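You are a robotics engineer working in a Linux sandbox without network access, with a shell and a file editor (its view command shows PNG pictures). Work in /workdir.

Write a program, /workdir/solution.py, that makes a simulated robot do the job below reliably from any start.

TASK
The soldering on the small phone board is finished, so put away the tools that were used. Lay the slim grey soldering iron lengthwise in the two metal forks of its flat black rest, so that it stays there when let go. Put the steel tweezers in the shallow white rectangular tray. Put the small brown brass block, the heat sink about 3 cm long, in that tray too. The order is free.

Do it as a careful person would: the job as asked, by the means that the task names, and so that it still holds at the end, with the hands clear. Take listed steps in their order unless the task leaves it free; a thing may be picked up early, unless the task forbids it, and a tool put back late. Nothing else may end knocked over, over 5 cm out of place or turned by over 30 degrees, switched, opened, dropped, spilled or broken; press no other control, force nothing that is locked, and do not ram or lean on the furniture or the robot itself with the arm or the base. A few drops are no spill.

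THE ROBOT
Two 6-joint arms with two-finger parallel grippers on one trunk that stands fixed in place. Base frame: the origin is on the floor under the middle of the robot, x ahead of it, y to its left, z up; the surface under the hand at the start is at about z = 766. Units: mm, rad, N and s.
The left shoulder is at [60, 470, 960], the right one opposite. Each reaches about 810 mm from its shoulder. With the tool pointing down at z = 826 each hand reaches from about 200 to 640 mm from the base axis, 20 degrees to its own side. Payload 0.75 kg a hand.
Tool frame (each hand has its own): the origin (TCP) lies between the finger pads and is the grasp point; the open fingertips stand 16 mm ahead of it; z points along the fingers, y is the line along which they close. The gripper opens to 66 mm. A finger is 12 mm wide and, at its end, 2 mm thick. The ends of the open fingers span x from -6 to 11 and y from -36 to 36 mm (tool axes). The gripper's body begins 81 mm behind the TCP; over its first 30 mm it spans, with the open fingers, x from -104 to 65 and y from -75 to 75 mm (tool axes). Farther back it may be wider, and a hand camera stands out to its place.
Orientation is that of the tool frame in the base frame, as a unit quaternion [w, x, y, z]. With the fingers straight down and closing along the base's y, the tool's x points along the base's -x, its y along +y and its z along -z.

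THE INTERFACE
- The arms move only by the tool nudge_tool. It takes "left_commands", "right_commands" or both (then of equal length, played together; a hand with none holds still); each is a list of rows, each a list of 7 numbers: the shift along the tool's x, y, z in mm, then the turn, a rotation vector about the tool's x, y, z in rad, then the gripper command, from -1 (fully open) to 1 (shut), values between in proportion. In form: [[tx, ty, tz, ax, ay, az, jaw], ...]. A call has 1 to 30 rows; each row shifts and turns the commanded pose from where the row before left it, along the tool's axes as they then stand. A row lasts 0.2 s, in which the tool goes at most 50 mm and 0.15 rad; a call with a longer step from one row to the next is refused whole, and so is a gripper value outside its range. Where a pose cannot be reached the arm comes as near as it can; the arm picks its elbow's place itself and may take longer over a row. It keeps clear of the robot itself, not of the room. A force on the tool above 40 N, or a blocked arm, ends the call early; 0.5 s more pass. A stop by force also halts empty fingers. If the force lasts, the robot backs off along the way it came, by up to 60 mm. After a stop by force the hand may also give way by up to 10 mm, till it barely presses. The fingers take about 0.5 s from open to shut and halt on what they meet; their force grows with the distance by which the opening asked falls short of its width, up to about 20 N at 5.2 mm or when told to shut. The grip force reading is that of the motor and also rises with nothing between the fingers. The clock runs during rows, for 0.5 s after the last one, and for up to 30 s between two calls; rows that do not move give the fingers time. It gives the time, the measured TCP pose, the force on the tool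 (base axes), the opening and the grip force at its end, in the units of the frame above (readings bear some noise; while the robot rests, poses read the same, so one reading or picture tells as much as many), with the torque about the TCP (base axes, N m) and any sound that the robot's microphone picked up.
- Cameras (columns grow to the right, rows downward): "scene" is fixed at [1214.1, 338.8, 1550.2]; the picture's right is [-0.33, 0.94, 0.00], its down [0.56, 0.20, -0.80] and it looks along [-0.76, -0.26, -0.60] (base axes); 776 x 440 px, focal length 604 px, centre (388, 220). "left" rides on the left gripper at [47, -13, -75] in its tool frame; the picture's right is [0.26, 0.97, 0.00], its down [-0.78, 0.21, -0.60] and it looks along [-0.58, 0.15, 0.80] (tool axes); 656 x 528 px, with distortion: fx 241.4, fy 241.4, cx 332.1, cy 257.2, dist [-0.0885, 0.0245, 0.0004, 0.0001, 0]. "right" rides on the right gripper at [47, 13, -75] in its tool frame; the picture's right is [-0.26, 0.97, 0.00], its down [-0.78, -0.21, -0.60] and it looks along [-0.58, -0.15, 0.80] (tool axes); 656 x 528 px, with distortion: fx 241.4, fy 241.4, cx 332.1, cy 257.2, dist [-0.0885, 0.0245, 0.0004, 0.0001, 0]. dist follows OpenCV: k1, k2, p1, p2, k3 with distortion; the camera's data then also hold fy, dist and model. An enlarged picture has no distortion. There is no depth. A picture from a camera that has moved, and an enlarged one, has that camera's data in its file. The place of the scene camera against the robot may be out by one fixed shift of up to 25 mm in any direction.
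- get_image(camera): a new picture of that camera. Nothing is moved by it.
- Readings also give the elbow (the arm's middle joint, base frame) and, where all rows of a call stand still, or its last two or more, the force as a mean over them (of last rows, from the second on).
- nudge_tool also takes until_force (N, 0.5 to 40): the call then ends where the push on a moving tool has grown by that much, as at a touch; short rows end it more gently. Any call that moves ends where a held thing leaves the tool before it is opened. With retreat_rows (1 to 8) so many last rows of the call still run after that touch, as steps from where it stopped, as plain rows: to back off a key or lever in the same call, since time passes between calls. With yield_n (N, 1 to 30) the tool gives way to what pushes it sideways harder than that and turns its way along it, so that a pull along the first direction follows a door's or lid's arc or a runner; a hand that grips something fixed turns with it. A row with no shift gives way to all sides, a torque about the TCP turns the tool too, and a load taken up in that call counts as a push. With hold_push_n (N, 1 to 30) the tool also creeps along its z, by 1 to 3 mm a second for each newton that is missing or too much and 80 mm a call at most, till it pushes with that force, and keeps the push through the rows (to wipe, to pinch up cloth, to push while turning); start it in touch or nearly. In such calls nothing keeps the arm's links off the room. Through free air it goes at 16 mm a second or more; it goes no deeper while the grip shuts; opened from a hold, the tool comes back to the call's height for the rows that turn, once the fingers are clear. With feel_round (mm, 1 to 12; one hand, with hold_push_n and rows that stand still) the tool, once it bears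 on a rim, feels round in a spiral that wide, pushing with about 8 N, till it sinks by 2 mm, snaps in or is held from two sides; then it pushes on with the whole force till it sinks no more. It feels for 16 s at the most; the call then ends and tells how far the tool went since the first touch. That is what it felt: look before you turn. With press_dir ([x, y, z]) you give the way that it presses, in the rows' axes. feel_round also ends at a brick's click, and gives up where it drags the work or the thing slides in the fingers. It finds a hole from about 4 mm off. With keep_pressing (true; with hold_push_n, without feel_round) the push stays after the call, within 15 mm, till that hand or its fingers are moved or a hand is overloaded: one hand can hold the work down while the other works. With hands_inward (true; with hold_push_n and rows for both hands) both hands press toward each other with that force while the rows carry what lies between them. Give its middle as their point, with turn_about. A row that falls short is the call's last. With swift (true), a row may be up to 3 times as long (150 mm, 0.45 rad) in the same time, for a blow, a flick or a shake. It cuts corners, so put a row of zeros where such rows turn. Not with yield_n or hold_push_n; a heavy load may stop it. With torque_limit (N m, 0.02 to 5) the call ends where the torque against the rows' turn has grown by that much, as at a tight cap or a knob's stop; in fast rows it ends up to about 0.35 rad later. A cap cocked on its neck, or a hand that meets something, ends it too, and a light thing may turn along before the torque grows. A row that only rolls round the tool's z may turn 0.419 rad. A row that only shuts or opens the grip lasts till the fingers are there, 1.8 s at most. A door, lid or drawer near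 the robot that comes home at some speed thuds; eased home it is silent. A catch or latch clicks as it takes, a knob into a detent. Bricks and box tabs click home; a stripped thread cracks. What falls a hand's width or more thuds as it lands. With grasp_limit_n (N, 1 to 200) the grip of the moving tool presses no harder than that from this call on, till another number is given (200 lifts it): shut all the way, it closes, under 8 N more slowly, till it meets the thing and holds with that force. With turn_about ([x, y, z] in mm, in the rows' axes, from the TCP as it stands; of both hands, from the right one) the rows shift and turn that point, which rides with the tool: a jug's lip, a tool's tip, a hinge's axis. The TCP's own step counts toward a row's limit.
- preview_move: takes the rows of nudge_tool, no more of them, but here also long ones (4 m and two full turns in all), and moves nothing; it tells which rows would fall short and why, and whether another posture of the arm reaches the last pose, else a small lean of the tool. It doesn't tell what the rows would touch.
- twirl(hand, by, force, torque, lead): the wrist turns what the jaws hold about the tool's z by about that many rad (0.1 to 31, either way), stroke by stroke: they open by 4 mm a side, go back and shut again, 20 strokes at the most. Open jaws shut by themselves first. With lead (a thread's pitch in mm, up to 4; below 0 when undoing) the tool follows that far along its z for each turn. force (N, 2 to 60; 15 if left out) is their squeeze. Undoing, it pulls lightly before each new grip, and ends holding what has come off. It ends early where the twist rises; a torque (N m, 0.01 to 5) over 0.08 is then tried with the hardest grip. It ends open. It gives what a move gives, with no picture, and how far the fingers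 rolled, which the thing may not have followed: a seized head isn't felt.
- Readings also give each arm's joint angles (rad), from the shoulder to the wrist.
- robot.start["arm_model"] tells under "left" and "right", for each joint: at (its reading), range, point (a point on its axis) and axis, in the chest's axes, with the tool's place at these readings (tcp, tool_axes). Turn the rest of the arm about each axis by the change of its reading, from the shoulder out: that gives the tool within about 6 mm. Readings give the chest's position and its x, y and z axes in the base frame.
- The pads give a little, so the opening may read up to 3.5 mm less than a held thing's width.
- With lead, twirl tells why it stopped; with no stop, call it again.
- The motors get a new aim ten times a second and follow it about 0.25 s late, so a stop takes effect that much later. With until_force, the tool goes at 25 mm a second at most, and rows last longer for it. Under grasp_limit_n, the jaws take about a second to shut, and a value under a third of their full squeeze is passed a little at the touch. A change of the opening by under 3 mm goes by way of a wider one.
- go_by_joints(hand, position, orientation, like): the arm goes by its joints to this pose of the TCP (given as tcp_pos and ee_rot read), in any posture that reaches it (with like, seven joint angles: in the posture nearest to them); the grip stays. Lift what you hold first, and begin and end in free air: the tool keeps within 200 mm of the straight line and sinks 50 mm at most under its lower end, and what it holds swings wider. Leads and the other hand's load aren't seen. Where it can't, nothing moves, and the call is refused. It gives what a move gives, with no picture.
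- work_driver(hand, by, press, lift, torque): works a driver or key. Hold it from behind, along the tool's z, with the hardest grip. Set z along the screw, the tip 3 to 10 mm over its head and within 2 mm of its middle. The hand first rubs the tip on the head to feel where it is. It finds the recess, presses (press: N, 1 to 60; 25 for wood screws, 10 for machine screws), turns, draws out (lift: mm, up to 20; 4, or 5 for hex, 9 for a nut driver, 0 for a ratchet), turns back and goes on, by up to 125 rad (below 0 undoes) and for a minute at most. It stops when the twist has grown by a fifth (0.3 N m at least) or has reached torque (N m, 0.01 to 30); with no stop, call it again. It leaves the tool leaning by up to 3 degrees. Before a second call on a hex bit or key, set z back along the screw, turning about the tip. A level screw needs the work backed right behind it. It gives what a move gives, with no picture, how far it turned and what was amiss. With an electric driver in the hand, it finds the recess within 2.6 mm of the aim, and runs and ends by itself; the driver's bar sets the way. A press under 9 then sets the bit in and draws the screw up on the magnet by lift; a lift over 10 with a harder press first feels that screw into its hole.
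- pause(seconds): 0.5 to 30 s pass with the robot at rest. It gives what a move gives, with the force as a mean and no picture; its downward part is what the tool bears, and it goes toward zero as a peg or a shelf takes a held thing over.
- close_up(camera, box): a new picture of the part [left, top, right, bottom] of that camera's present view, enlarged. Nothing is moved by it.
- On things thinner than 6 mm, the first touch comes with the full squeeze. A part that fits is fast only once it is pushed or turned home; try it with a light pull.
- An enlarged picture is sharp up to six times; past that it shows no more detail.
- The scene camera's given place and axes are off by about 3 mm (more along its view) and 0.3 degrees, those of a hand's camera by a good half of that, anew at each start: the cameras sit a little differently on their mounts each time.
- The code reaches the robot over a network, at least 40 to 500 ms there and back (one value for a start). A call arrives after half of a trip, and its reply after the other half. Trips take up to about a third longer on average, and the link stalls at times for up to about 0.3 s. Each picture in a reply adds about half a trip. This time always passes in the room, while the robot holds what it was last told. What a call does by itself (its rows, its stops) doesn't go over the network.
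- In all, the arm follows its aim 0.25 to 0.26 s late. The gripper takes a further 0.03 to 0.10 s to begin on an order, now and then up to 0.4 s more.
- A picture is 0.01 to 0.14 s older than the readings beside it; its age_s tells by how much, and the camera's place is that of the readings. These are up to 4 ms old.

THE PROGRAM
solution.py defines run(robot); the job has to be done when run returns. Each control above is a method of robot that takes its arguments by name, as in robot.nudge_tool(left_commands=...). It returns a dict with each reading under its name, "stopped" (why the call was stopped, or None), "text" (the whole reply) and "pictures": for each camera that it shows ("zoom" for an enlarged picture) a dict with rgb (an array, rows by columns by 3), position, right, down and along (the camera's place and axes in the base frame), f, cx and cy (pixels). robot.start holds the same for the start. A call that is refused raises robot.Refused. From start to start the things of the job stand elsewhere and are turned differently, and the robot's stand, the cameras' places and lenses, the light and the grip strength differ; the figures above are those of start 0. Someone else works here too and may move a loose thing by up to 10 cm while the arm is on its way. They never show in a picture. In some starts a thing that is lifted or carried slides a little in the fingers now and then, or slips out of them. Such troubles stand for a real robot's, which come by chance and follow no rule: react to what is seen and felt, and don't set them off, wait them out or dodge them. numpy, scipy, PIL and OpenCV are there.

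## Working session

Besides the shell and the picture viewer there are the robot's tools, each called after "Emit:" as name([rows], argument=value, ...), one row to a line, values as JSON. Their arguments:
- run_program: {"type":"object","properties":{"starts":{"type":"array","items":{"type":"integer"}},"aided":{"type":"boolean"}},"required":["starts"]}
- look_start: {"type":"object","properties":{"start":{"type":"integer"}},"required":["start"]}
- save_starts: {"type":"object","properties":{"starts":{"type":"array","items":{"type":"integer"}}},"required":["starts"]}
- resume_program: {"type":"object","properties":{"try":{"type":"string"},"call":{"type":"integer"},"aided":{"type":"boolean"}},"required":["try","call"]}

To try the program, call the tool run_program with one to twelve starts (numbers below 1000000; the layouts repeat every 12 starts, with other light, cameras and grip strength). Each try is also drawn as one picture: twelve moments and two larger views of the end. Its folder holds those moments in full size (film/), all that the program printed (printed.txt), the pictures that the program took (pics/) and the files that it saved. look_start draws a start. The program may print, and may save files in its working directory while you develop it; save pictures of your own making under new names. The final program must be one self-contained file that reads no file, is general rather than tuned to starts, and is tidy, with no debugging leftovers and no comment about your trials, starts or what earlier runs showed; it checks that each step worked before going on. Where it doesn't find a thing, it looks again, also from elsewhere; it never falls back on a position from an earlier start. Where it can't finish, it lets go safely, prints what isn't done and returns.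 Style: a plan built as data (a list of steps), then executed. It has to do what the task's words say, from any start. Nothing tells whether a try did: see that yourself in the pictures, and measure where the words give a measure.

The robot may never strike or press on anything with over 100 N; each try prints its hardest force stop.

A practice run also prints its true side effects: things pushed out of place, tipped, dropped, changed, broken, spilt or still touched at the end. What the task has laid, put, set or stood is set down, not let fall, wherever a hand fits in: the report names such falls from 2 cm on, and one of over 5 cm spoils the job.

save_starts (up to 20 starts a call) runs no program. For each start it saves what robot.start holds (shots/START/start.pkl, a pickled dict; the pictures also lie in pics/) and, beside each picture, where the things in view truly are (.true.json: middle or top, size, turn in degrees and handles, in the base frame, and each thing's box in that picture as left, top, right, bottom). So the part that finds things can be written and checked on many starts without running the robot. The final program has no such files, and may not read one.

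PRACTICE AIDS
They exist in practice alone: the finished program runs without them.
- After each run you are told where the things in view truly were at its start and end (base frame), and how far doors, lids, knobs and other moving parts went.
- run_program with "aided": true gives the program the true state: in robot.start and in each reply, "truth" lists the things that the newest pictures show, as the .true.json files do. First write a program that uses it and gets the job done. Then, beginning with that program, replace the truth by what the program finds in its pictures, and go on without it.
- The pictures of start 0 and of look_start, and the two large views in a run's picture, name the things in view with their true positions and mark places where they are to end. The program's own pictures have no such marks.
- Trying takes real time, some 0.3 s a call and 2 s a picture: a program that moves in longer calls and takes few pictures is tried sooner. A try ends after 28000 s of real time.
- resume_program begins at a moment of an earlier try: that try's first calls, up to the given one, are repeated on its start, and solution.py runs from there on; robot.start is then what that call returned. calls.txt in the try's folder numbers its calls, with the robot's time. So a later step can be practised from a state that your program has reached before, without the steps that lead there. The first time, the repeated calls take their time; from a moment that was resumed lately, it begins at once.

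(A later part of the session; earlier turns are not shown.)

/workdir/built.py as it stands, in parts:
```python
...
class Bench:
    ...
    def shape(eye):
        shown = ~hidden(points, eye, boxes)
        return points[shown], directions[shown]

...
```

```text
truly, at the end (base frame, mm): soldering iron middle [431.0, -39.0, 805.0], turned -118.0 degrees; iron rest top [447.0, -49.0, 803.0], turned 150.0 degrees; steel tweezers middle [467.0, 219.0, 775.0], turned 151.0 degrees; parts tray top [460.0, 220.0, 770.0], turned -92.0 degrees; brass heat sink middle [447.0, 253.0, 774.0], turned 129.0 degrees; hot air wand middle [382.0, 381.0, 902.0], turned -96.0 degrees; red test plug middle [381.0, 332.0, 811.0], turned -99.0 degrees; black test plug middle [371.0, 342.0, 805.0], turned -99.0 degrees; glue cap middle [334.0, -259.0, 767.0], turned -93.0 degrees; meter range dial middle [424.0, 343.0, 802.0], turned to -0.0 degrees (shut -120.0, open 120.0); glue tube middle [392.0, -262.0, 775.0], turned -93.0 degrees; meter max button middle [458.0, 312.0, 802.0], slid to -0.0 (shut 0.0, open 2.0); gold usb-c plug middle [388.0, -297.0, 763.0], turned -96.0 degrees; black usb-c plug middle [411.0, -238.0, 763.0], turned -86.0 degrees; charging port board middle [392.0, -318.0, 760.0], turned -90.0 degrees; tweezer leaf middle [459.0, 224.0, 775.0], turned to -0.0 degrees (shut 0.0, open 10.0)
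truly, parts that move: meter max button slides from 0 (shut) to 2 (open) mm: -0 at the start, -0 to -0 on the way, -0 at the end; meter range dial turns from -120 (shut) to 120 (open) degrees: -0 at the start, -0 to -0 on the way, -0 at the end; meter hold button slides from 0 (shut) to 2 (open) mm: -0 at the start, -0 to -0 on the way, -0 at the end; iron temperature knob turns from -120 (shut) to 120 (open) degrees: 0 at the start, 0 to 0 on the way, 0 at the end; tweezer leaf turns from 0 (shut) to 10 (open) degrees: -0 at the start, -0 to 10.5 on the way, -0 at the end; uv torch button slides from 0 (shut) to 2 (open) mm: -0 at the start, -0 to -0 on the way, -0 at the end
Done: the soldering iron into the iron rest
Done: the tweezers into the tray
Done: the heat sink into the tray

start 1040: the program ran to its end; ended at 389 s after 148 calls; force stops 0; side effects: none; picture: runs/044_start1040/film.png
truly, at the start (base frame, mm): soldering iron middle [416.0, -37.0, 776.0], turned -23.0 degrees; iron rest top [497.0, -52.0, 804.0], turned 153.0 degrees; steel tweezers middle [461.0, 148.0, 775.0], turned 172.0 degrees; parts tray top [510.0, 220.0, 770.0], turned -92.0 degrees; brass heat sink middle [568.0, 121.0, 774.0], turned -51.0 degrees; iron rest middle [509.0, -57.0, 801.0], turned -116.0 degrees; dirty usb cable middle [504.0, -117.0, 771.0]; round opening pick middle [495.0, -150.0, 770.0], turned -90.0 degrees; glue cap middle [384.0, -259.0, 767.0], turned -93.0 degrees; red backing film middle [515.0, -140.0, 770.0], turned -90.0 degrees; hot air wand middle [432.0, 381.0, 902.0], turned -96.0 degrees; cable tag middle [445.0, -245.0, 762.0], turned -90.0 degrees; glue tube middle [442.0, -262.0, 775.0], turned -93.0 degrees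; black usb-c plug middle [461.0, -238.0, 763.0], turned -86.0 degrees; tweezer leaf middle [452.0, 150.0, 775.0], turned to -0.0 degrees (shut 0.0, open 10.0); beige usb cable middle [415.0, -142.0, 706.0]
truly, at the end (base frame, mm): soldering iron middle [481.0, -41.0, 807.0], turned -110.0 degrees; iron rest top [496.0, -49.0, 804.0], turned 153.0 degrees; steel tweezers middle [512.0, 225.0, 775.0], turned -148.0 degrees; parts tray top [510.0, 220.0, 770.0], turned -92.0 degrees; brass heat sink middle [524.0, 252.0, 774.0], turned 18.0 degrees; hot air wand middle [432.0, 381.0, 902.0], turned -96.0 degrees; red test plug middle [431.0, 332.0, 811.0], turned -99.0 degrees; black test plug middle [421.0, 342.0, 805.0], turned -99.0 degrees; glue cap middle [384.0, -259.0, 767.0], turned -93.0 degrees; glue tube middle [442.0, -262.0, 775.0], turned -93.0 degrees; meter range dial middle [474.0, 343.0, 802.0], turned to -0.0 degrees (shut -120.0, open 120.0); cable tag middle [445.0, -245.0, 762.0], turned -90.0 degrees; gold usb-c plug middle [438.0, -297.0, 763.0], turned -96.0 degrees; black usb-c plug middle [461.0, -238.0, 763.0], turned -86.0 degrees; charging port board middle [442.0, -318.0, 760.0], turned -90.0 degrees; meter max button middle [508.0, 312.0, 802.0], slid to -0.0 (shut 0.0, open 2.0)
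truly, parts that move: tweezer leaf turns from 0 (shut) to 10 (open) degrees: -0 at the start, -0 to 10.5 on the way, -0 at the end; iron temperature knob turns from -120 (shut) to 120 (open) degrees: 0 at the start, 0 to 0 on the way, 0 at the end; meter range dial turns from -120 (shut) to 120 (open) degrees: -0 at the start, -0 to -0 on the way, -0 at the end; meter max button slides from 0 (shut) to 2 (open) mm: -0 at the start, -0 to -0 on the way, -0 at the end; uv torch button slides from 0 (shut) to 2 (open) mm: -0 at the start, -0 to -0 on the way, -0 at the end; meter hold button slides from 0 (shut) to 2 (open) mm: -0 at the start, -0 to -0 on the way, -0 at the end
Done: the soldering iron into the iron rest
Done: the tweezers into the tray
Done: the heat sink into the tray

start 1041: the program ran to its end; ended at 379 s after 152 calls; force stops 0; side effects: none; picture: runs/044_start1041/film.png
truly, at the start (base frame, mm): soldering iron middle [362.0, -36.0, 776.0], turned -27.0 degrees; iron rest top [446.0, -51.0, 803.0], turned 150.0 degrees; steel tweezers middle [411.0, 148.0, 775.0], turned 173.0 degrees; parts tray top [460.0, 220.0, 770.0], turned -92.0 degrees; brass heat sink middle [600.0, 111.0, 774.0], turned -103.0 degrees; hot air wand middle [382.0, 381.0, 902.0], turned -96.0 degrees; red test plug middle [381.0, 332.0, 811.0], turned -99.0 degrees; tweezer leaf middle [402.0, 150.0, 775.0], turned to -0.0 degrees (shut 0.0, open 10.0); black test plug middle [371.0, 342.0, 805.0], turned -99.0 degrees; meter max button middle [458.0, 312.0, 802.0], slid to -0.0 (shut 0.0, open 2.0); parts tray middle [460.0, 220.0, 774.0], turned -90.0 degrees; meter range dial middle [424.0, 343.0, 802.0], turned to -0.0 degrees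 (shut -120.0, open 120.0); iron rest middle [457.0, -57.0, 801.0], turned -119.0 degrees; sim holder middle [400.0, 74.0, 772.0], turned -83.0 degrees; phone main board middle [422.0, 82.0, 771.0], turned -83.0 degrees; shield can middle [424.0, 66.0, 772.0], turned -83.0 degrees
truly, at the end (base frame, mm): soldering iron middle [431.0, -41.0, 807.0], turned -118.0 degrees; iron rest top [446.0, -51.0, 803.0], turned 150.0 degrees; steel tweezers middle [468.0, 219.0, 775.0], turned 152.0 degrees; parts tray top [460.0, 220.0, 770.0], turned -92.0 degrees; brass heat sink middle [478.0, 190.0, 776.0], turned -101.0 degrees; hot air wand middle [382.0, 381.0, 902.0], turned -96.0 degrees; red test plug middle [381.0, 332.0, 811.0], turned -99.0 degrees; black test plug middle [371.0, 342.0, 805.0], turned -99.0 degrees; glue cap middle [334.0, -259.0, 767.0], turned -93.0 degrees; meter range dial middle [424.0, 343.0, 802.0], turned to -0.0 degrees (shut -120.0, open 120.0); glue tube middle [392.0, -262.0, 775.0], turned -93.0 degrees; meter max button middle [458.0, 312.0, 802.0], slid to -0.0 (shut 0.0, open 2.0); black usb-c plug middle [411.0, -238.0, 763.0], turned -86.0 degrees; gold usb-c plug middle [388.0, -297.0, 763.0], turned -96.0 degrees; charging port board middle [392.0, -318.0, 760.0], turned -90.0 degrees; tweezer leaf middle [460.0, 224.0, 775.0], turned to -0.0 degrees (shut 0.0, open 10.0)
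truly, parts that move: tweezer leaf turns from 0 (shut) to 10 (open) degrees: -0 at the start, -0 to 8.5 on the way, -0 at the end; meter max button slides from 0 (shut) to 2 (open) mm: -0 at the start, -0 to -0 on the way, -0 at the end; meter range dial turns from -120 (shut) to 120 (open) degrees: -0 at the start, -0 to -0 on the way, -0 at the end; uv torch button slides from 0 (shut) to 2 (open) mm: -0 at the start, -0 to -0 on the way, -0 at the end; iron temperature knob turns from -120 (shut) to 120 (open) degrees: 0 at the start, 0 to 0 on the way, 0 at the end; meter hold button slides from 0 (shut) to 2 (open) mm: -0 at the start, -0 to -0 on the way, -0 at the end
Done: the soldering iron into the iron rest
Done: the tweezers into the tray
Done: the heat sink into the tray

start 1042: the program ran to its end; ended at 338 s after 150 calls; force stops 0; side effects: none; picture: runs/044_start1042/film.png
truly, at the start (base frame, mm): soldering iron middle [366.0, -87.0, 776.0], turned -23.0 degrees; iron rest top [447.0, -102.0, 804.0], turned 153.0 degrees; steel tweezers middle [411.0, 98.0, 775.0], turned 173.0 degrees; parts tray top [460.0, 170.0, 770.0], turned -92.0 degrees; brass heat sink middle [538.0, 67.0, 774.0], turned -105.0 degrees; tweezer leaf middle [402.0, 100.0, 775.0], turned to -0.0 degrees (shut 0.0, open 10.0); hot air wand middle [382.0, 331.0, 902.0], turned -96.0 degrees; red test plug middle [381.0, 282.0, 811.0], turned -99.0 degrees; parts tray middle [460.0, 170.0, 774.0], turned -90.0 degrees; meter max button middle [458.0, 262.0, 802.0], slid to -0.0 (shut 0.0, open 2.0); black test plug middle [371.0, 292.0, 805.0], turned -99.0 degrees; meter range dial middle [424.0, 293.0, 802.0], turned to -0.0 degrees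 (shut -120.0, open 120.0); phone main board middle [422.0, 32.0, 771.0], turned -83.0 degrees; sim holder middle [400.0, 24.0, 772.0], turned -83.0 degrees; shield can middle [424.0, 16.0, 772.0], turned -83.0 degrees; multimeter middle [457.0, 286.0, 781.0], turned -99.0 degrees
truly, at the end (base frame, mm): soldering iron middle [432.0, -91.0, 807.0], turned -115.0 degrees; iron rest top [446.0, -100.0, 804.0], turned 152.0 degrees; steel tweezers middle [466.0, 168.0, 775.0], turned 149.0 degrees; parts tray top [460.0, 170.0, 770.0], turned -92.0 degrees; brass heat sink middle [476.0, 143.0, 776.0], turned -106.0 degrees; hot air wand middle [382.0, 331.0, 902.0], turned -96.0 degrees; red test plug middle [381.0, 282.0, 811.0], turned -99.0 degrees; black test plug middle [371.0, 292.0, 805.0], turned -99.0 degrees; meter range dial middle [424.0, 293.0, 802.0], turned to -0.0 degrees (shut -120.0, open 120.0); glue cap middle [334.0, -309.0, 767.0], turned -93.0 degrees; meter max button middle [458.0, 262.0, 802.0], slid to -0.0 (shut 0.0, open 2.0); glue tube middle [392.0, -312.0, 775.0], turned -93.0 degrees; black usb-c plug middle [411.0, -288.0, 763.0], turned -86.0 degrees; gold usb-c plug middle [388.0, -347.0, 763.0], turned -96.0 degrees; multimeter middle [457.0, 286.0, 781.0], turned -99.0 degrees; round opening pick middle [445.0, -200.0, 770.0], turned -90.0 degrees
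truly, parts that move: tweezer leaf turns from 0 (shut) to 10 (open) degrees: -0 at the start, -0 to 10.5 on the way, -0 at the end; meter max button slides from 0 (shut) to 2 (open) mm: -0 at the start, -0 to -0 on the way, -0 at the end; meter range dial turns from -120 (shut) to 120 (open) degrees: -0 at the start, -0 to -0 on the way, -0 at the end; iron temperature knob turns from -120 (shut) to 120 (open) degrees: 0 at the start, 0 to 0 on the way, 0 at the end; air flow knob turns from -120 (shut) to 120 (open) degrees: -120 at the start, -120 to -120 on the way, -120 at the end; meter hold button slides from 0 (shut) to 2 (open) mm: -0 at the start, -0 to -0 on the way, -0 at the end
Done: the soldering iron into the iron rest
Done: the tweezers into the tray
Done: the heat sink into the tray

start 1043: the program ran to its end; ended at 318 s after 154 calls; force stops 0; side effects: none; picture: runs/044_start1043/film.png
truly, at the start (base frame, mm): soldering iron middle [412.0, 15.0, 776.0], turned -27.0 degrees; iron rest top [496.0, -3.0, 803.0], turned 150.0 degrees; steel tweezers middle [461.0, 199.0, 775.0], turned 173.0 degrees; parts tray top [510.0, 270.0, 770.0], turned -92.0 degrees; brass heat sink middle [600.0, 178.0, 774.0], turned 147.0 degrees; hot air wand middle [432.0, 431.0, 902.0], turned -96.0 degrees; red test plug middle [430.0, 382.0, 811.0], turned -99.0 degrees; black test plug middle [421.0, 392.0, 805.0], turned -99.0 degrees; tweezer leaf middle [452.0, 201.0, 775.0], turned to -0.0 degrees (shut 0.0, open 10.0); meter range dial middle [474.0, 393.0, 802.0], turned to -0.0 degrees (shut -120.0, open 120.0); meter max button middle [508.0, 362.0, 802.0], slid to -0.0 (shut 0.0, open 2.0); glue cap middle [384.0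, -209.0, 767.0], turned -93.0 degrees; sim holder middle [450.0, 124.0, 772.0], turned -83.0 degrees; parts tray middle [510.0, 270.0, 774.0], turned -90.0 degrees; phone main board middle [472.0, 133.0, 771.0], turned -83.0 degrees; iron temperature knob middle [401.0, 513.0, 849.0], turned to 0.0 degrees (shut -120.0, open 120.0)
truly, at the end (base frame, mm): soldering iron middle [480.0, 8.0, 806.0], turned -117.0 degrees; iron rest top [496.0, -2.0, 803.0], turned 150.0 degrees; steel tweezers middle [517.0, 271.0, 775.0], turned 150.0 degrees; parts tray top [510.0, 271.0, 770.0], turned -92.0 degrees; brass heat sink middle [526.0, 236.0, 776.0], turned 171.0 degrees; hot air wand middle [432.0, 431.0, 902.0], turned -96.0 degrees; glue cap middle [384.0, -209.0, 767.0], turned -93.0 degrees; red test plug middle [430.0, 382.0, 811.0], turned -99.0 degrees; glue tube middle [442.0, -212.0, 775.0], turned -93.0 degrees; gold usb-c plug middle [438.0, -247.0, 763.0], turned -96.0 degrees; black test plug middle [421.0, 392.0, 805.0], turned -99.0 degrees; charging port board middle [442.0, -268.0, 760.0], turned -90.0 degrees; sim holder middle [450.0, 124.0, 772.0], turned -83.0 degrees; black usb-c plug middle [461.0, -188.0, 763.0], turned -85.0 degrees; phone main board middle [472.0, 133.0, 771.0], turned -83.0 degrees; flex strip middle [467.0, -301.0, 760.0], turned -90.0 degrees
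truly, parts that move: tweezer leaf turns from 0 (shut) to 10 (open) degrees: -0 at the start, -0 to 10.5 on the way, -0 at the end; meter range dial turns from -120 (shut) to 120 (open) degrees: -0 at the start, -0 to -0 on the way, -0 at the end; meter max button slides from 0 (shut) to 2 (open) mm: -0 at the start, -0 to -0 on the way, -0 at the end; iron temperature knob turns from -120 (shut) to 120 (open) degrees: 0 at the start, 0 to 0 on the way, 0 at the end; uv torch button slides from 0 (shut) to 2 (open) mm: -0 at the start, -0 to -0 on the way, -0 at the end; meter hold button slides from 0 (shut) to 2 (open) mm: -0 at the start, -0 to -0 on the way, -0 at the end
Done: the soldering iron into the iron rest
Done: the tweezers into the tray
Done: the heat sink into the tray

start 1044: the program ran to its end; ended at 393 s after 155 calls; force stops 0; side effects: none; picture: runs/044_start1044/film.png
truly, at the start (base frame, mm): soldering iron middle [362.0, -36.0, 776.0], turned -27.0 degrees; iron rest top [446.0, -51.0, 803.0], turned 150.0 degrees; steel tweezers middle [411.0, 148.0, 775.0], turned 172.0 degrees; parts tray top [460.0, 220.0, 770.0], turned -92.0 degrees; brass heat sink middle [596.0, 88.0, 774.0], turned -32.0 degrees; hot air wand middle [382.0, 381.0, 902.0], turned -96.0 degrees; round opening pick middle [445.0, -150.0, 770.0], turned -90.0 degrees; dirty usb cable middle [454.0, -117.0, 771.0]; red backing film middle [465.0, -140.0, 770.0], turned -90.0 degrees; iron rest middle [457.0, -57.0, 801.0], turned -119.0 degrees; steel spudger middle [498.0, -259.0, 804.0], turned 121.0 degrees; black usb-c plug middle [411.0, -238.0, 763.0], turned -86.0 degrees; glue tube middle [392.0, -262.0, 775.0], turned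 -93.0 degrees; uv torch button middle [520.0, -177.0, 786.0], slid to -0.0 (shut 0.0, open 2.0); cable tag middle [395.0, -245.0, 762.0], turned -90.0 degrees; brown usb-c plug middle [495.0, -168.0, 769.0], turned -76.0 degrees
truly, at the end (base frame, mm): soldering iron middle [431.0, -40.0, 807.0], turned -118.0 degrees; iron rest top [446.0, -51.0, 803.0], turned 150.0 degrees; steel tweezers middle [465.0, 218.0, 775.0], turned 151.0 degrees; parts tray top [460.0, 220.0, 770.0], turned -92.0 degrees; brass heat sink middle [479.0, 185.0, 776.0], turned -3.0 degrees; hot air wand middle [382.0, 381.0, 902.0], turned -96.0 degrees; red test plug middle [381.0, 332.0, 811.0], turned -99.0 degrees; glue cap middle [334.0, -259.0, 767.0], turned -93.0 degrees; black test plug middle [371.0, 342.0, 805.0], turned -99.0 degrees; glue tube middle [392.0, -262.0, 775.0], turned -93.0 degrees; cable tag middle [395.0, -245.0, 762.0], turned -90.0 degrees; gold usb-c plug middle [388.0, -297.0, 763.0], turned -96.0 degrees; meter range dial middle [424.0, 343.0, 802.0], turned to -0.0 degrees (shut -120.0, open 120.0); black usb-c plug middle [411.0, -238.0, 763.0], turned -86.0 degrees; charging port board middle [392.0, -318.0, 760.0], turned -90.0 degrees; meter max button middle [458.0, 312.0, 802.0], slid to -0.0 (shut 0.0, open 2.0)
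truly, parts that move: uv torch button slides from 0 (shut) to 2 (open) mm: -0 at the start, -0 to -0 on the way, -0 at the end; tweezer leaf turns from 0 (shut) to 10 (open) degrees: -0 at the start, -0 to 10.5 on the way, -0 at the end; iron temperature knob turns from -120 (shut) to 120 (open) degrees: 0 at the start, 0 to 0 on the way, 0 at the end; meter range dial turns from -120 (shut) to 120 (open) degrees: -0 at the start, -0 to -0 on the way, -0 at the end; meter max button slides from 0 (shut) to 2 (open) mm: -0 at the start, -0 to -0 on the way, -0 at the end; meter hold button slides from 0 (shut) to 2 (open) mm: -0 at the start, -0 to -0 on the way, -0 at the end
Done: the soldering iron into the iron rest
Done: the tweezers into the tray
Done: the heat sink into the tray

start 1045: the program ran to its end; ended at 300 s after 144 calls; force stops 0; side effects: none; picture: runs/044_start1045/film.png
truly, at the start (base frame, mm): soldering iron middle [363.0, -36.0, 776.0], turned -26.0 degrees; iron rest top [446.0, -53.0, 803.0], turned 150.0 degrees; steel tweezers middle [411.0, 149.0, 775.0], turned 173.0 degrees; parts tray top [460.0, 220.0, 770.0], turned -92.0 degrees; brass heat sink middle [597.0, 118.0, 774.0], turned -75.0 degrees; hot air wand middle [382.0, 381.0, 902.0], turned -96.0 degrees; tweezer leaf middle [402.0, 151.0, 775.0], turned to -0.0 degrees (shut 0.0, open 10.0); red test plug middle [380.0, 332.0, 811.0], turned -99.0 degrees; sim holder middle [400.0, 74.0, 772.0], turned -83.0 degrees; black test plug middle [371.0, 342.0, 805.0], turned -99.0 degrees; phone main board middle [422.0, 83.0, 771.0], turned -83.0 degrees; iron rest middle [458.0, -59.0, 800.0], turned -119.0 degrees; parts tray middle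 [460.0, 220.0, 774.0], turned -90.0 degrees; meter max button middle [458.0, 312.0, 802.0], slid to -0.0 (shut 0.0, open 2.0); meter range dial middle [424.0, 343.0, 802.0], turned to -0.0 degrees (shut -120.0, open 120.0); dirty usb cable middle [454.0, -117.0, 771.0]
truly, at the end (base frame, mm): soldering iron middle [431.0, -41.0, 807.0], turned -118.0 degrees; iron rest top [446.0, -51.0, 803.0], turned 150.0 degrees; steel tweezers middle [463.0, 223.0, 775.0], turned -151.0 degrees; parts tray top [460.0, 220.0, 770.0], turned -92.0 degrees; brass heat sink middle [474.0, 250.0, 774.0], turned 15.0 degrees; hot air wand middle [382.0, 381.0, 902.0], turned -96.0 degrees; red test plug middle [380.0, 332.0, 811.0], turned -99.0 degrees; black test plug middle [371.0, 342.0, 805.0], turned -99.0 degrees; glue cap middle [334.0, -259.0, 767.0], turned -93.0 degrees; glue tube middle [392.0, -262.0, 775.0], turned -93.0 degrees; meter range dial middle [424.0, 343.0, 802.0], turned to -0.0 degrees (shut -120.0, open 120.0); gold usb-c plug middle [388.0, -297.0, 763.0], turned -96.0 degrees; meter max button middle [458.0, 312.0, 802.0], slid to -0.0 (shut 0.0, open 2.0); black usb-c plug middle [411.0, -238.0, 763.0], turned -86.0 degrees; charging port board middle [392.0, -318.0, 760.0], turned -90.0 degrees; tweezer leaf middle [455.0, 219.0, 775.0], turned to -0.0 degrees (shut 0.0, open 10.0)
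truly, parts that move: tweezer leaf turns from 0 (shut) to 10 (open) degrees: -0 at the start, -0 to 10.5 on the way, -0 at the end; meter max button slides from 0 (shut) to 2 (open) mm: -0 at the start, -0 to -0 on the way, -0 at the end; meter range dial turns from -120 (shut) to 120 (open) degrees: -0 at the start, -0 to -0 on the way, -0 at the end; iron temperature knob turns from -120 (shut) to 120 (open) degrees: 0 at the start, 0 to 0 on the way, 0 at the end; uv torch button slides from 0 (shut) to 2 (open) mm: -0 at the start, -0 to -0 on the way, -0 at the end; meter hold button slides from 0 (shut) to 2 (open) mm: -0 at the start, -0 to -0 on the way, -0 at the end
Done: the soldering iron into the iron rest
Done: the tweezers into the tray
Done: the heat sink into the tray

start 1046: the program ran to its end; ended at 393 s after 191 calls; force stops 0; side effects: none; picture: runs/044_start1046/film.png
truly, at the start (base frame, mm): soldering iron middle [362.0, -36.0, 776.0], turned -27.0 degrees; iron rest top [446.0, -50.0, 803.0], turned 151.0 degrees; steel tweezers middle [411.0, 149.0, 775.0], turned 173.0 degrees; parts tray top [460.0, 220.0, 770.0], turned -92.0 degrees; brass heat sink middle [607.0, 95.0, 774.0], turned 35.0 degrees; hot air wand middle [382.0, 381.0, 902.0], turned -96.0 degrees; red test plug middle [380.0, 332.0, 811.0], turned -99.0 degrees; black test plug middle [371.0, 342.0, 805.0], turned -99.0 degrees; meter max button middle [458.0, 312.0, 802.0], slid to -0.0 (shut 0.0, open 2.0); meter range dial middle [424.0, 343.0, 802.0], turned to -0.0 degrees (shut -120.0, open 120.0); parts tray middle [460.0, 220.0, 774.0], turned -90.0 degrees; tweezer leaf middle [402.0, 151.0, 775.0], turned to -0.0 degrees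 (shut 0.0, open 10.0); multimeter middle [457.0, 336.0, 781.0], turned -99.0 degrees; meter hold button middle [466.0, 363.0, 798.0], slid to -0.0 (shut 0.0, open 2.0); iron temperature knob middle [351.0, 463.0, 849.0], turned to 0.0 degrees (shut -120.0, open 120.0); iron rest middle [458.0, -57.0, 801.0], turned -119.0 degrees
truly, at the end (base frame, mm): soldering iron middle [431.0, -40.0, 807.0], turned -117.0 degrees; iron rest top [446.0, -50.0, 803.0], turned 151.0 degrees; steel tweezers middle [462.0, 223.0, 775.0], turned -151.0 degrees; parts tray top [459.0, 221.0, 770.0], turned -92.0 degrees; brass heat sink middle [474.0, 254.0, 774.0], turned 114.0 degrees; hot air wand middle [382.0, 381.0, 902.0], turned -96.0 degrees; red test plug middle [380.0, 332.0, 811.0], turned -99.0 degrees; glue cap middle [334.0, -259.0, 767.0], turned -93.0 degrees; black test plug middle [371.0, 342.0, 805.0], turned -99.0 degrees; glue tube middle [392.0, -262.0, 775.0], turned -93.0 degrees; gold usb-c plug middle [388.0, -297.0, 763.0], turned -96.0 degrees; meter range dial middle [424.0, 343.0, 802.0], turned to -0.0 degrees (shut -120.0, open 120.0); black usb-c plug middle [411.0, -238.0, 763.0], turned -86.0 degrees; charging port board middle [392.0, -318.0, 760.0], turned -90.0 degrees; iron temperature knob middle [351.0, 463.0, 849.0], turned to 0.0 degrees (shut -120.0, open 120.0); meter max button middle [458.0, 312.0, 802.0], slid to -0.0 (shut 0.0, open 2.0)
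truly, parts that move: meter max button slides from 0 (shut) to 2 (open) mm: -0 at the start, -0 to -0 on the way, -0 at the end; meter range dial turns from -120 (shut) to 120 (open) degrees: -0 at the start, -0 to -0 on the way, -0 at the end; tweezer leaf turns from 0 (shut) to 10 (open) degrees: -0 at the start, -0 to 10.5 on the way, -0 at the end; meter hold button slides from 0 (shut) to 2 (open) mm: -0 at the start, -0 to -0 on the way, -0 at the end; iron temperature knob turns from -120 (shut) to 120 (open) degrees: 0 at the start, 0 to 0 on the way, 0 at the end; uv torch button slides from 0 (shut) to 2 (open) mm: -0 at the start, -0 to -0 on the way, -0 at the end
Setback with the heat sink, at approach: no heat sink in the place last seen
Done: the soldering iron into the iron rest
Done: the tweezers into the tray
Done: the heat sink into the tray

start 1047: the program ran to its end; ended at 332 s after 159 calls; force stops 0; side effects: none; picture: runs/044_start1047/film.png
truly, at the start (base frame, mm): soldering iron middle [366.0, -87.0, 776.0], turned -23.0 degrees; iron rest top [447.0, -102.0, 804.0], turned 153.0 degrees; steel tweezers middle [411.0, 98.0, 775.0], turned 173.0 degrees; parts tray top [460.0, 170.0, 770.0], turned -92.0 degrees; brass heat sink middle [610.0, 57.0, 774.0], turned 82.0 degrees; hot air wand middle [382.0, 331.0, 902.0], turned -96.0 degrees; iron rest middle [459.0, -107.0, 801.0], turned -117.0 degrees; dirty usb cable middle [454.0, -167.0, 771.0]; round opening pick middle [445.0, -200.0, 770.0], turned -90.0 degrees; red backing film middle [465.0, -190.0, 770.0], turned -90.0 degrees; red test plug middle [381.0, 282.0, 811.0], turned -99.0 degrees; sim holder middle [400.0, 24.0, 772.0],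 turned -83.0 degrees; tweezer leaf middle [402.0, 100.0, 775.0], turned to -0.0 degrees (shut 0.0, open 10.0); glue cap middle [334.0, -309.0, 767.0], turned -93.0 degrees; shield can middle [424.0, 16.0, 772.0], turned -83.0 degrees; cable tag middle [395.0, -295.0, 762.0], turned -90.0 degrees
truly, at the end (base frame, mm): soldering iron middle [431.0, -91.0, 807.0], turned -115.0 degrees; iron rest top [447.0, -100.0, 804.0], turned 152.0 degrees; steel tweezers middle [462.0, 175.0, 775.0], turned -149.0 degrees; parts tray top [460.0, 170.0, 770.0], turned -92.0 degrees; brass heat sink middle [476.0, 201.0, 774.0], turned 117.0 degrees; hot air wand middle [382.0, 331.0, 902.0], turned -96.0 degrees; red test plug middle [381.0, 282.0, 811.0], turned -99.0 degrees; black test plug middle [371.0, 292.0, 805.0], turned -99.0 degrees; iron temperature knob middle [351.0, 412.0, 849.0], turned to 0.0 degrees (shut -120.0, open 120.0); meter range dial middle [424.0, 293.0, 802.0], turned to -0.0 degrees (shut -120.0, open 120.0); glue cap middle [334.0, -309.0, 767.0], turned -93.0 degrees; meter max button middle [458.0, 262.0, 802.0], slid to -0.0 (shut 0.0, open 2.0); iron switch middle [354.0, 411.0, 801.0], slid to -0.0 (shut 0.0, open 12.0); glue tube middle [392.0, -312.0, 775.0], turned -93.0 degrees; black usb-c plug middle [411.0, -288.0, 763.0], turned -86.0 degrees; meter hold button middle [466.0, 313.0, 798.0], slid to -0.0 (shut 0.0, open 2.0)
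truly, parts that move: tweezer leaf turns from 0 (shut) to 10 (open) degrees: -0 at the start, -0 to 10.5 on the way, -0 at the end; iron temperature knob turns from -120 (shut) to 120 (open) degrees: 0 at the start, 0 to 0 on the way, 0 at the end; meter range dial turns from -120 (shut) to 120 (open) degrees: -0 at the start, -0 to -0 on the way, -0 at the end; air flow knob turns from -120 (shut) to 120 (open) degrees: -120 at the start, -120 to -120 on the way, -120 at the end; iron switch slides from 0 (shut) to 12 (open) mm: -0 at the start, -0 to -0 on the way, -0 at the end; meter max button slides from 0 (shut) to 2 (open) mm: -0 at the start, -0 to -0 on the way, -0 at the end; meter hold button slides from 0 (shut) to 2 (open) mm: -0 at the start, -0 to -0 on the way, -0 at the end
Done: the soldering iron into the iron rest
Done: the tweezers into the tray
Done: the heat sink into the tray
```

View /workdir/view/end_tray.png

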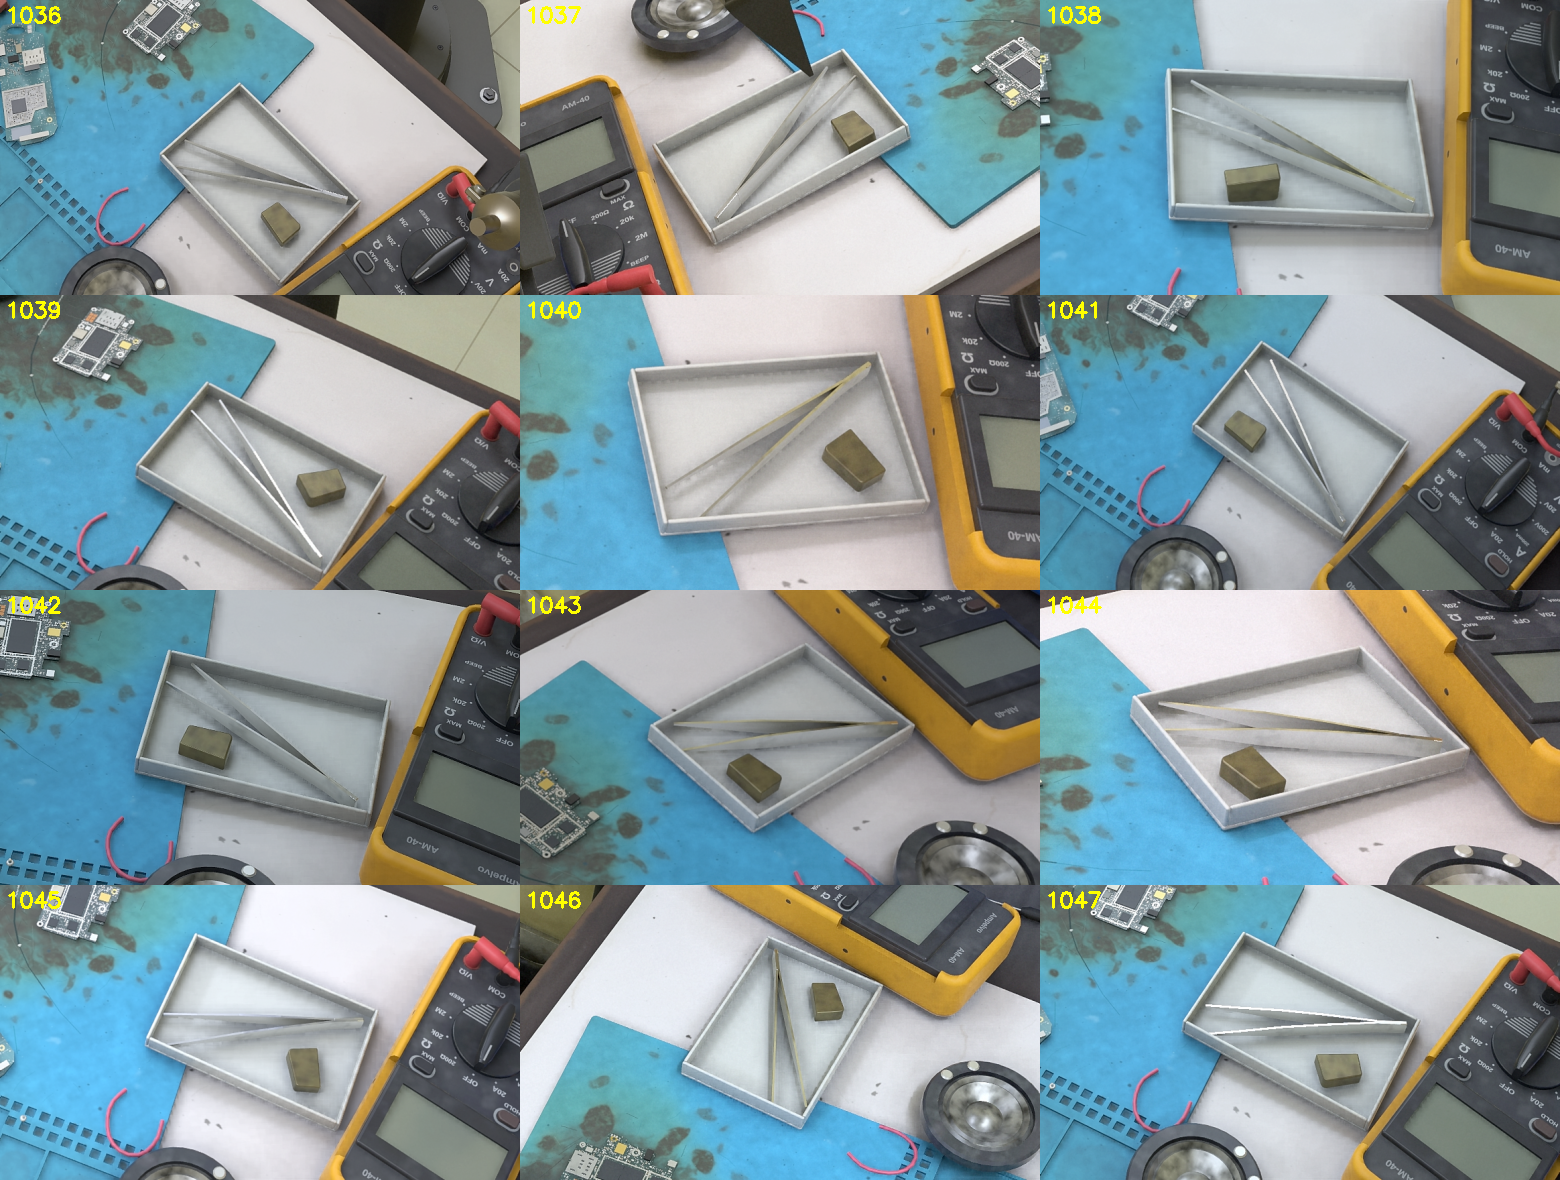

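View /workdir/view/end_rest.png

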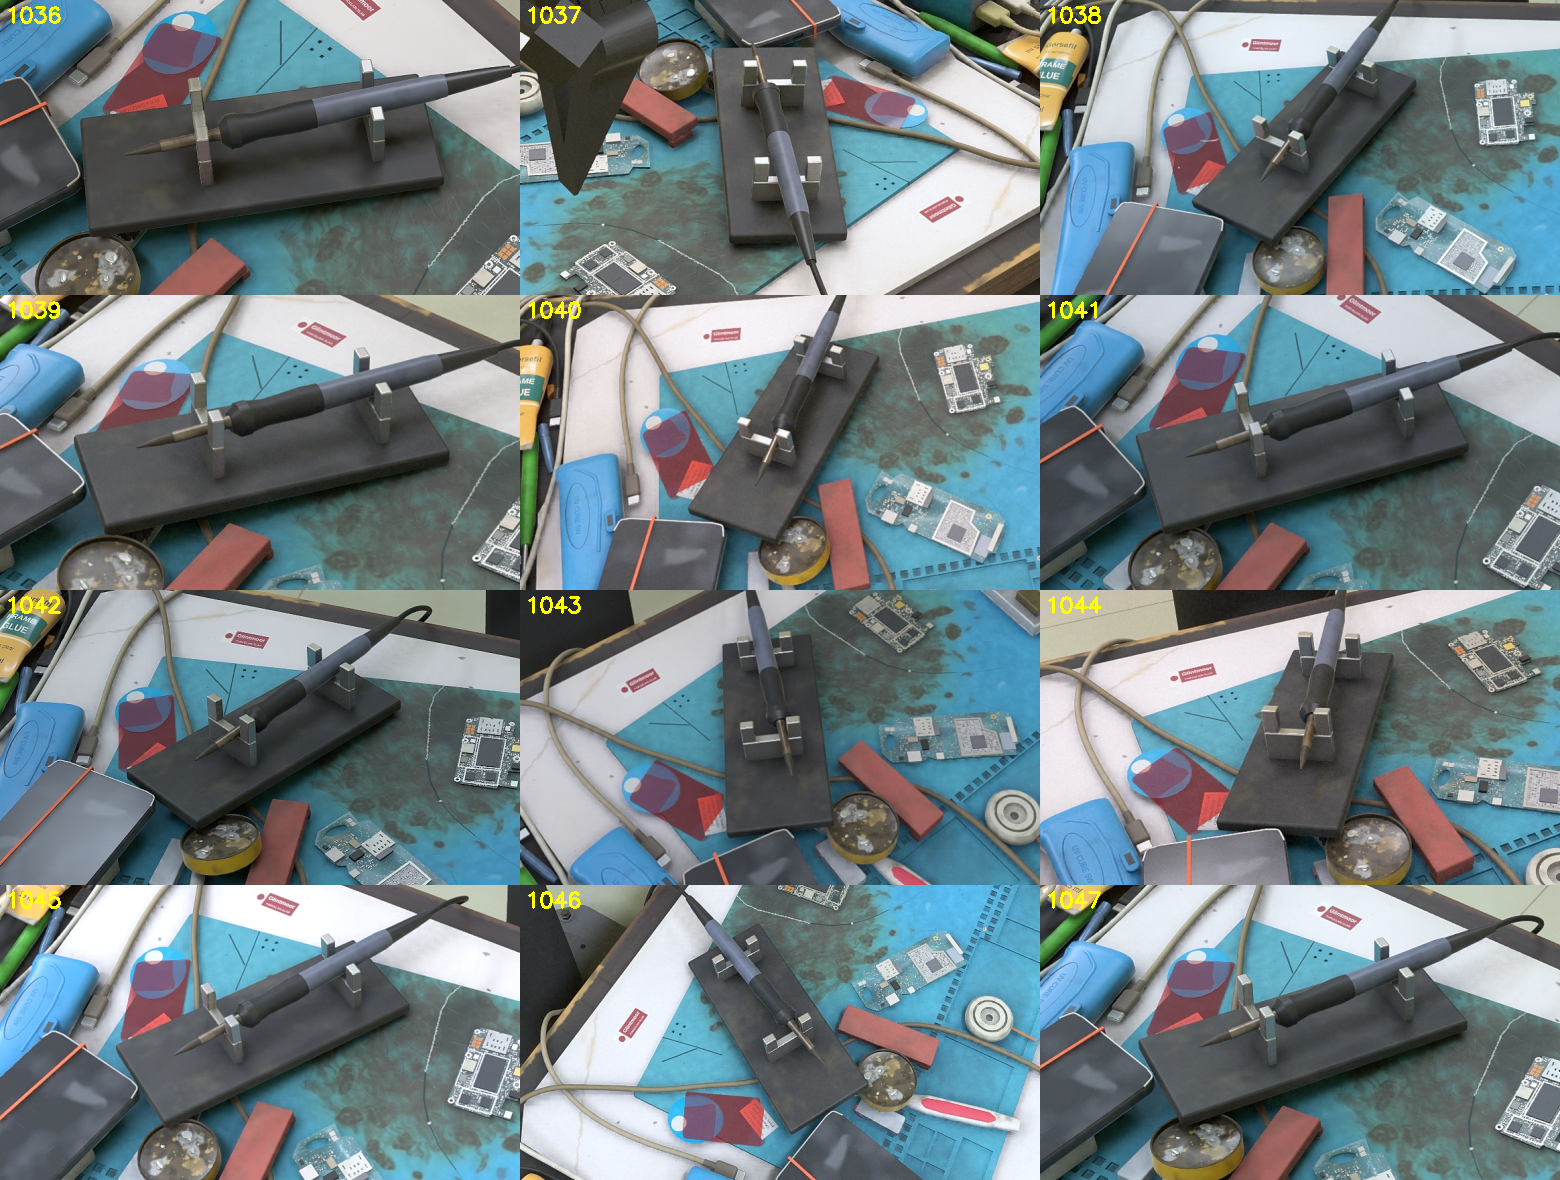

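```bash
cd /workdir && for s in 1036 1037 1038 1046; do echo == $s; ls runs/044_start$s/pics/*.png | sed 's#.*/##; s/.png//; s/_zoom/z/; s/_left/L/; s/_right/R/' | tr '\n' ' ' | cut -c150-; echo; done; sed -n '150,175p' runs/044_start1036/calls.txt | cut -c1-160
```

```text
== 1036
 073R 074z 085L 086z 088L 089z 094L 095z 102L 103z 107L 108z 113L 114z 117L 118z 122L 123z 129L 130z 136L 137z 141L 142z 148L 149z 155L 156z 160L 162z 165L 166z 172L 173z 180z 181z 182z 183z 184z 185z 187L 188z 190L 191z 195R 196z 198R 199z 201z 203z 204z 205z 207L 208z 210L 211z 215R 216z 219R 220z 226L 227z 229L 230z 235L 236z 247L 248z 251L 252z 254L 255z 259L 260z 266L 267z 274z 275z 276z 

== 1037
 079R 080z 090L 091z 095L 096z 098L 099z 108L 109z 112L 113z 117L 118z 122L 123z 130L 131z 138L 139z 144z 145z 146z 147z 148z 149z 151L 152z 154L 155z 159R 160z 162R 163z 170L 171z 175L 176z 180L 181z 188L 189z 194L 195z 199L 200z 203L 204z 208L 209z 215z 216z 217z 

== 1038
 072R 073z 084L 085z 090L 091z 095L 096z 102L 103z 107L 108z 113L 114z 118L 119z 124L 125z 135L 136z 141L 142z 147L 148z 161L 162z 174z 175z 176z 177z 179L 180z 182L 183z 187R 188z 190R 191z 200L 201z 206L 207z 213L 214z 231z 232z 233z 234z 237L 238z 240L 241z 244R 245z 247R 248z 255L 256z 261L 262z 266L 267z 279L 280z 288L 289z 293L 294z 297L 298z 304L 305z 310z 311z 312z 

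== 1046
 072R 073z 078R 079z 089L 090z 093L 094z 100L 101z 112L 113z 117L 118z 123L 124z 128L 129z 136L 137z 143L 144z 150z 151z 152z 153z 154z 155z 157L 158z 160L 161z 165R 166z 168R 169z 175L 176z 179L 180z 186L 187z 191L 192z 198L 199z 202L 203z 206L 207z 213L 214z 220z 221z 222z 

150 328.9 s nudge_tool
151 329.1 s close_up
152 331.0 s close_up
153 332.8 s close_up
154 333.0 s close_up
155 333.3 s close_up
156 333.6 s close_up
157 337.0 s nudge_tool
158 337.1 s get_image
159 337.4 s close_up
160 340.0 s nudge_tool
161 340.2 s get_image
162 340.4 s close_up
163 344.6 s nudge_tool
164 348.1 s nudge_tool
165 348.3 s get_image
166 348.6 s close_up
167 350.9 s nudge_tool
168 351.1 s get_image
169 351.4 s close_up
170 355.4 s nudge_tool
171 385.6 s close_up
172 385.8 s close_up
173 386.1 s close_up
174 386.3 s close_up
175 389.7 s nudge_tool
```

View /workdir/runs/044_start1036/film.png

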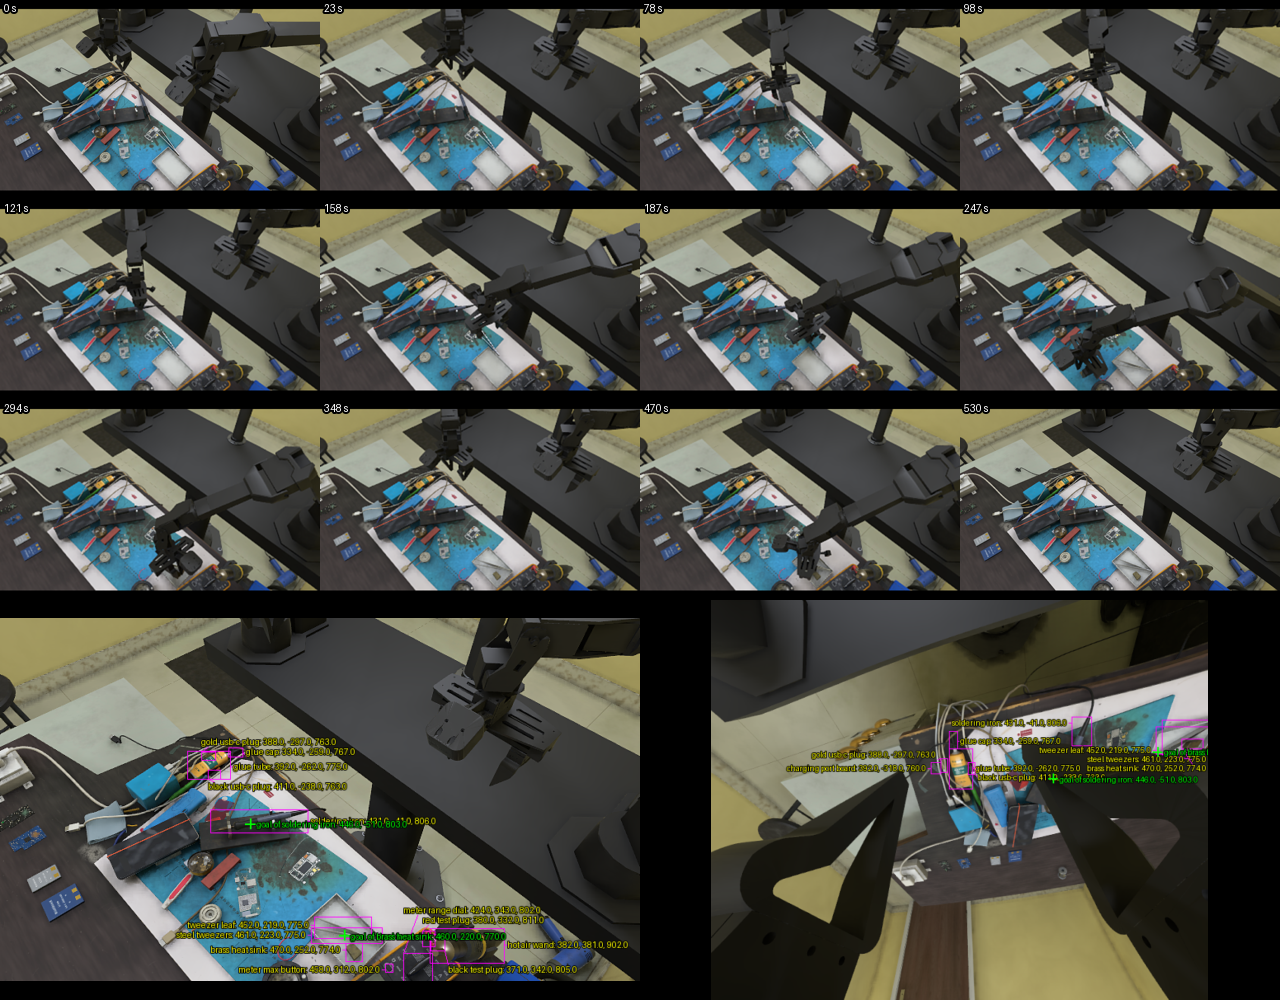

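```bash
cd /workdir && cat > dev/t65.py <<'E'
import glob,cv2,numpy as np,sys
ims=[]
for a in sys.argv[3:]:
    s,ns=a.split(':')
    for n in ns.split(','):
        im=cv2.imread(glob.glob(f'runs/{sys.argv[1]}_start{s}/pics/{int(n):03d}_*.png')[0]); k=min(520/im.shape[1],330/im.shape[0]); im=cv2.resize(im,None,fx=k,fy=k,interpolation=cv2.INTER_AREA)
        o=np.zeros((330,520,3),np.uint8); o[:im.shape[0],:im.shape[1]]=(255*(im/255.)**.85).astype(np.uint8)
        cv2.putText(o,s+':'+n,(5,22),0,.6,(0,255,255),2); ims.append(o)
while len(ims)%3: ims.append(0*ims[0])
cv2.imwrite(f'view/{sys.argv[2]}.png',np.vstack([np.hstack(ims[i:i+3]) for i in range(0,len(ims),3)]))
E
python3 dev/t65.py 044 a 1036:130,181,187,188,191,236,248,255,275; python3 dev/t65.py 044 b 1038:148,162,201,214,267,289 1037:131,139,171 1046:137,144,176
```

```text
(no output)
```

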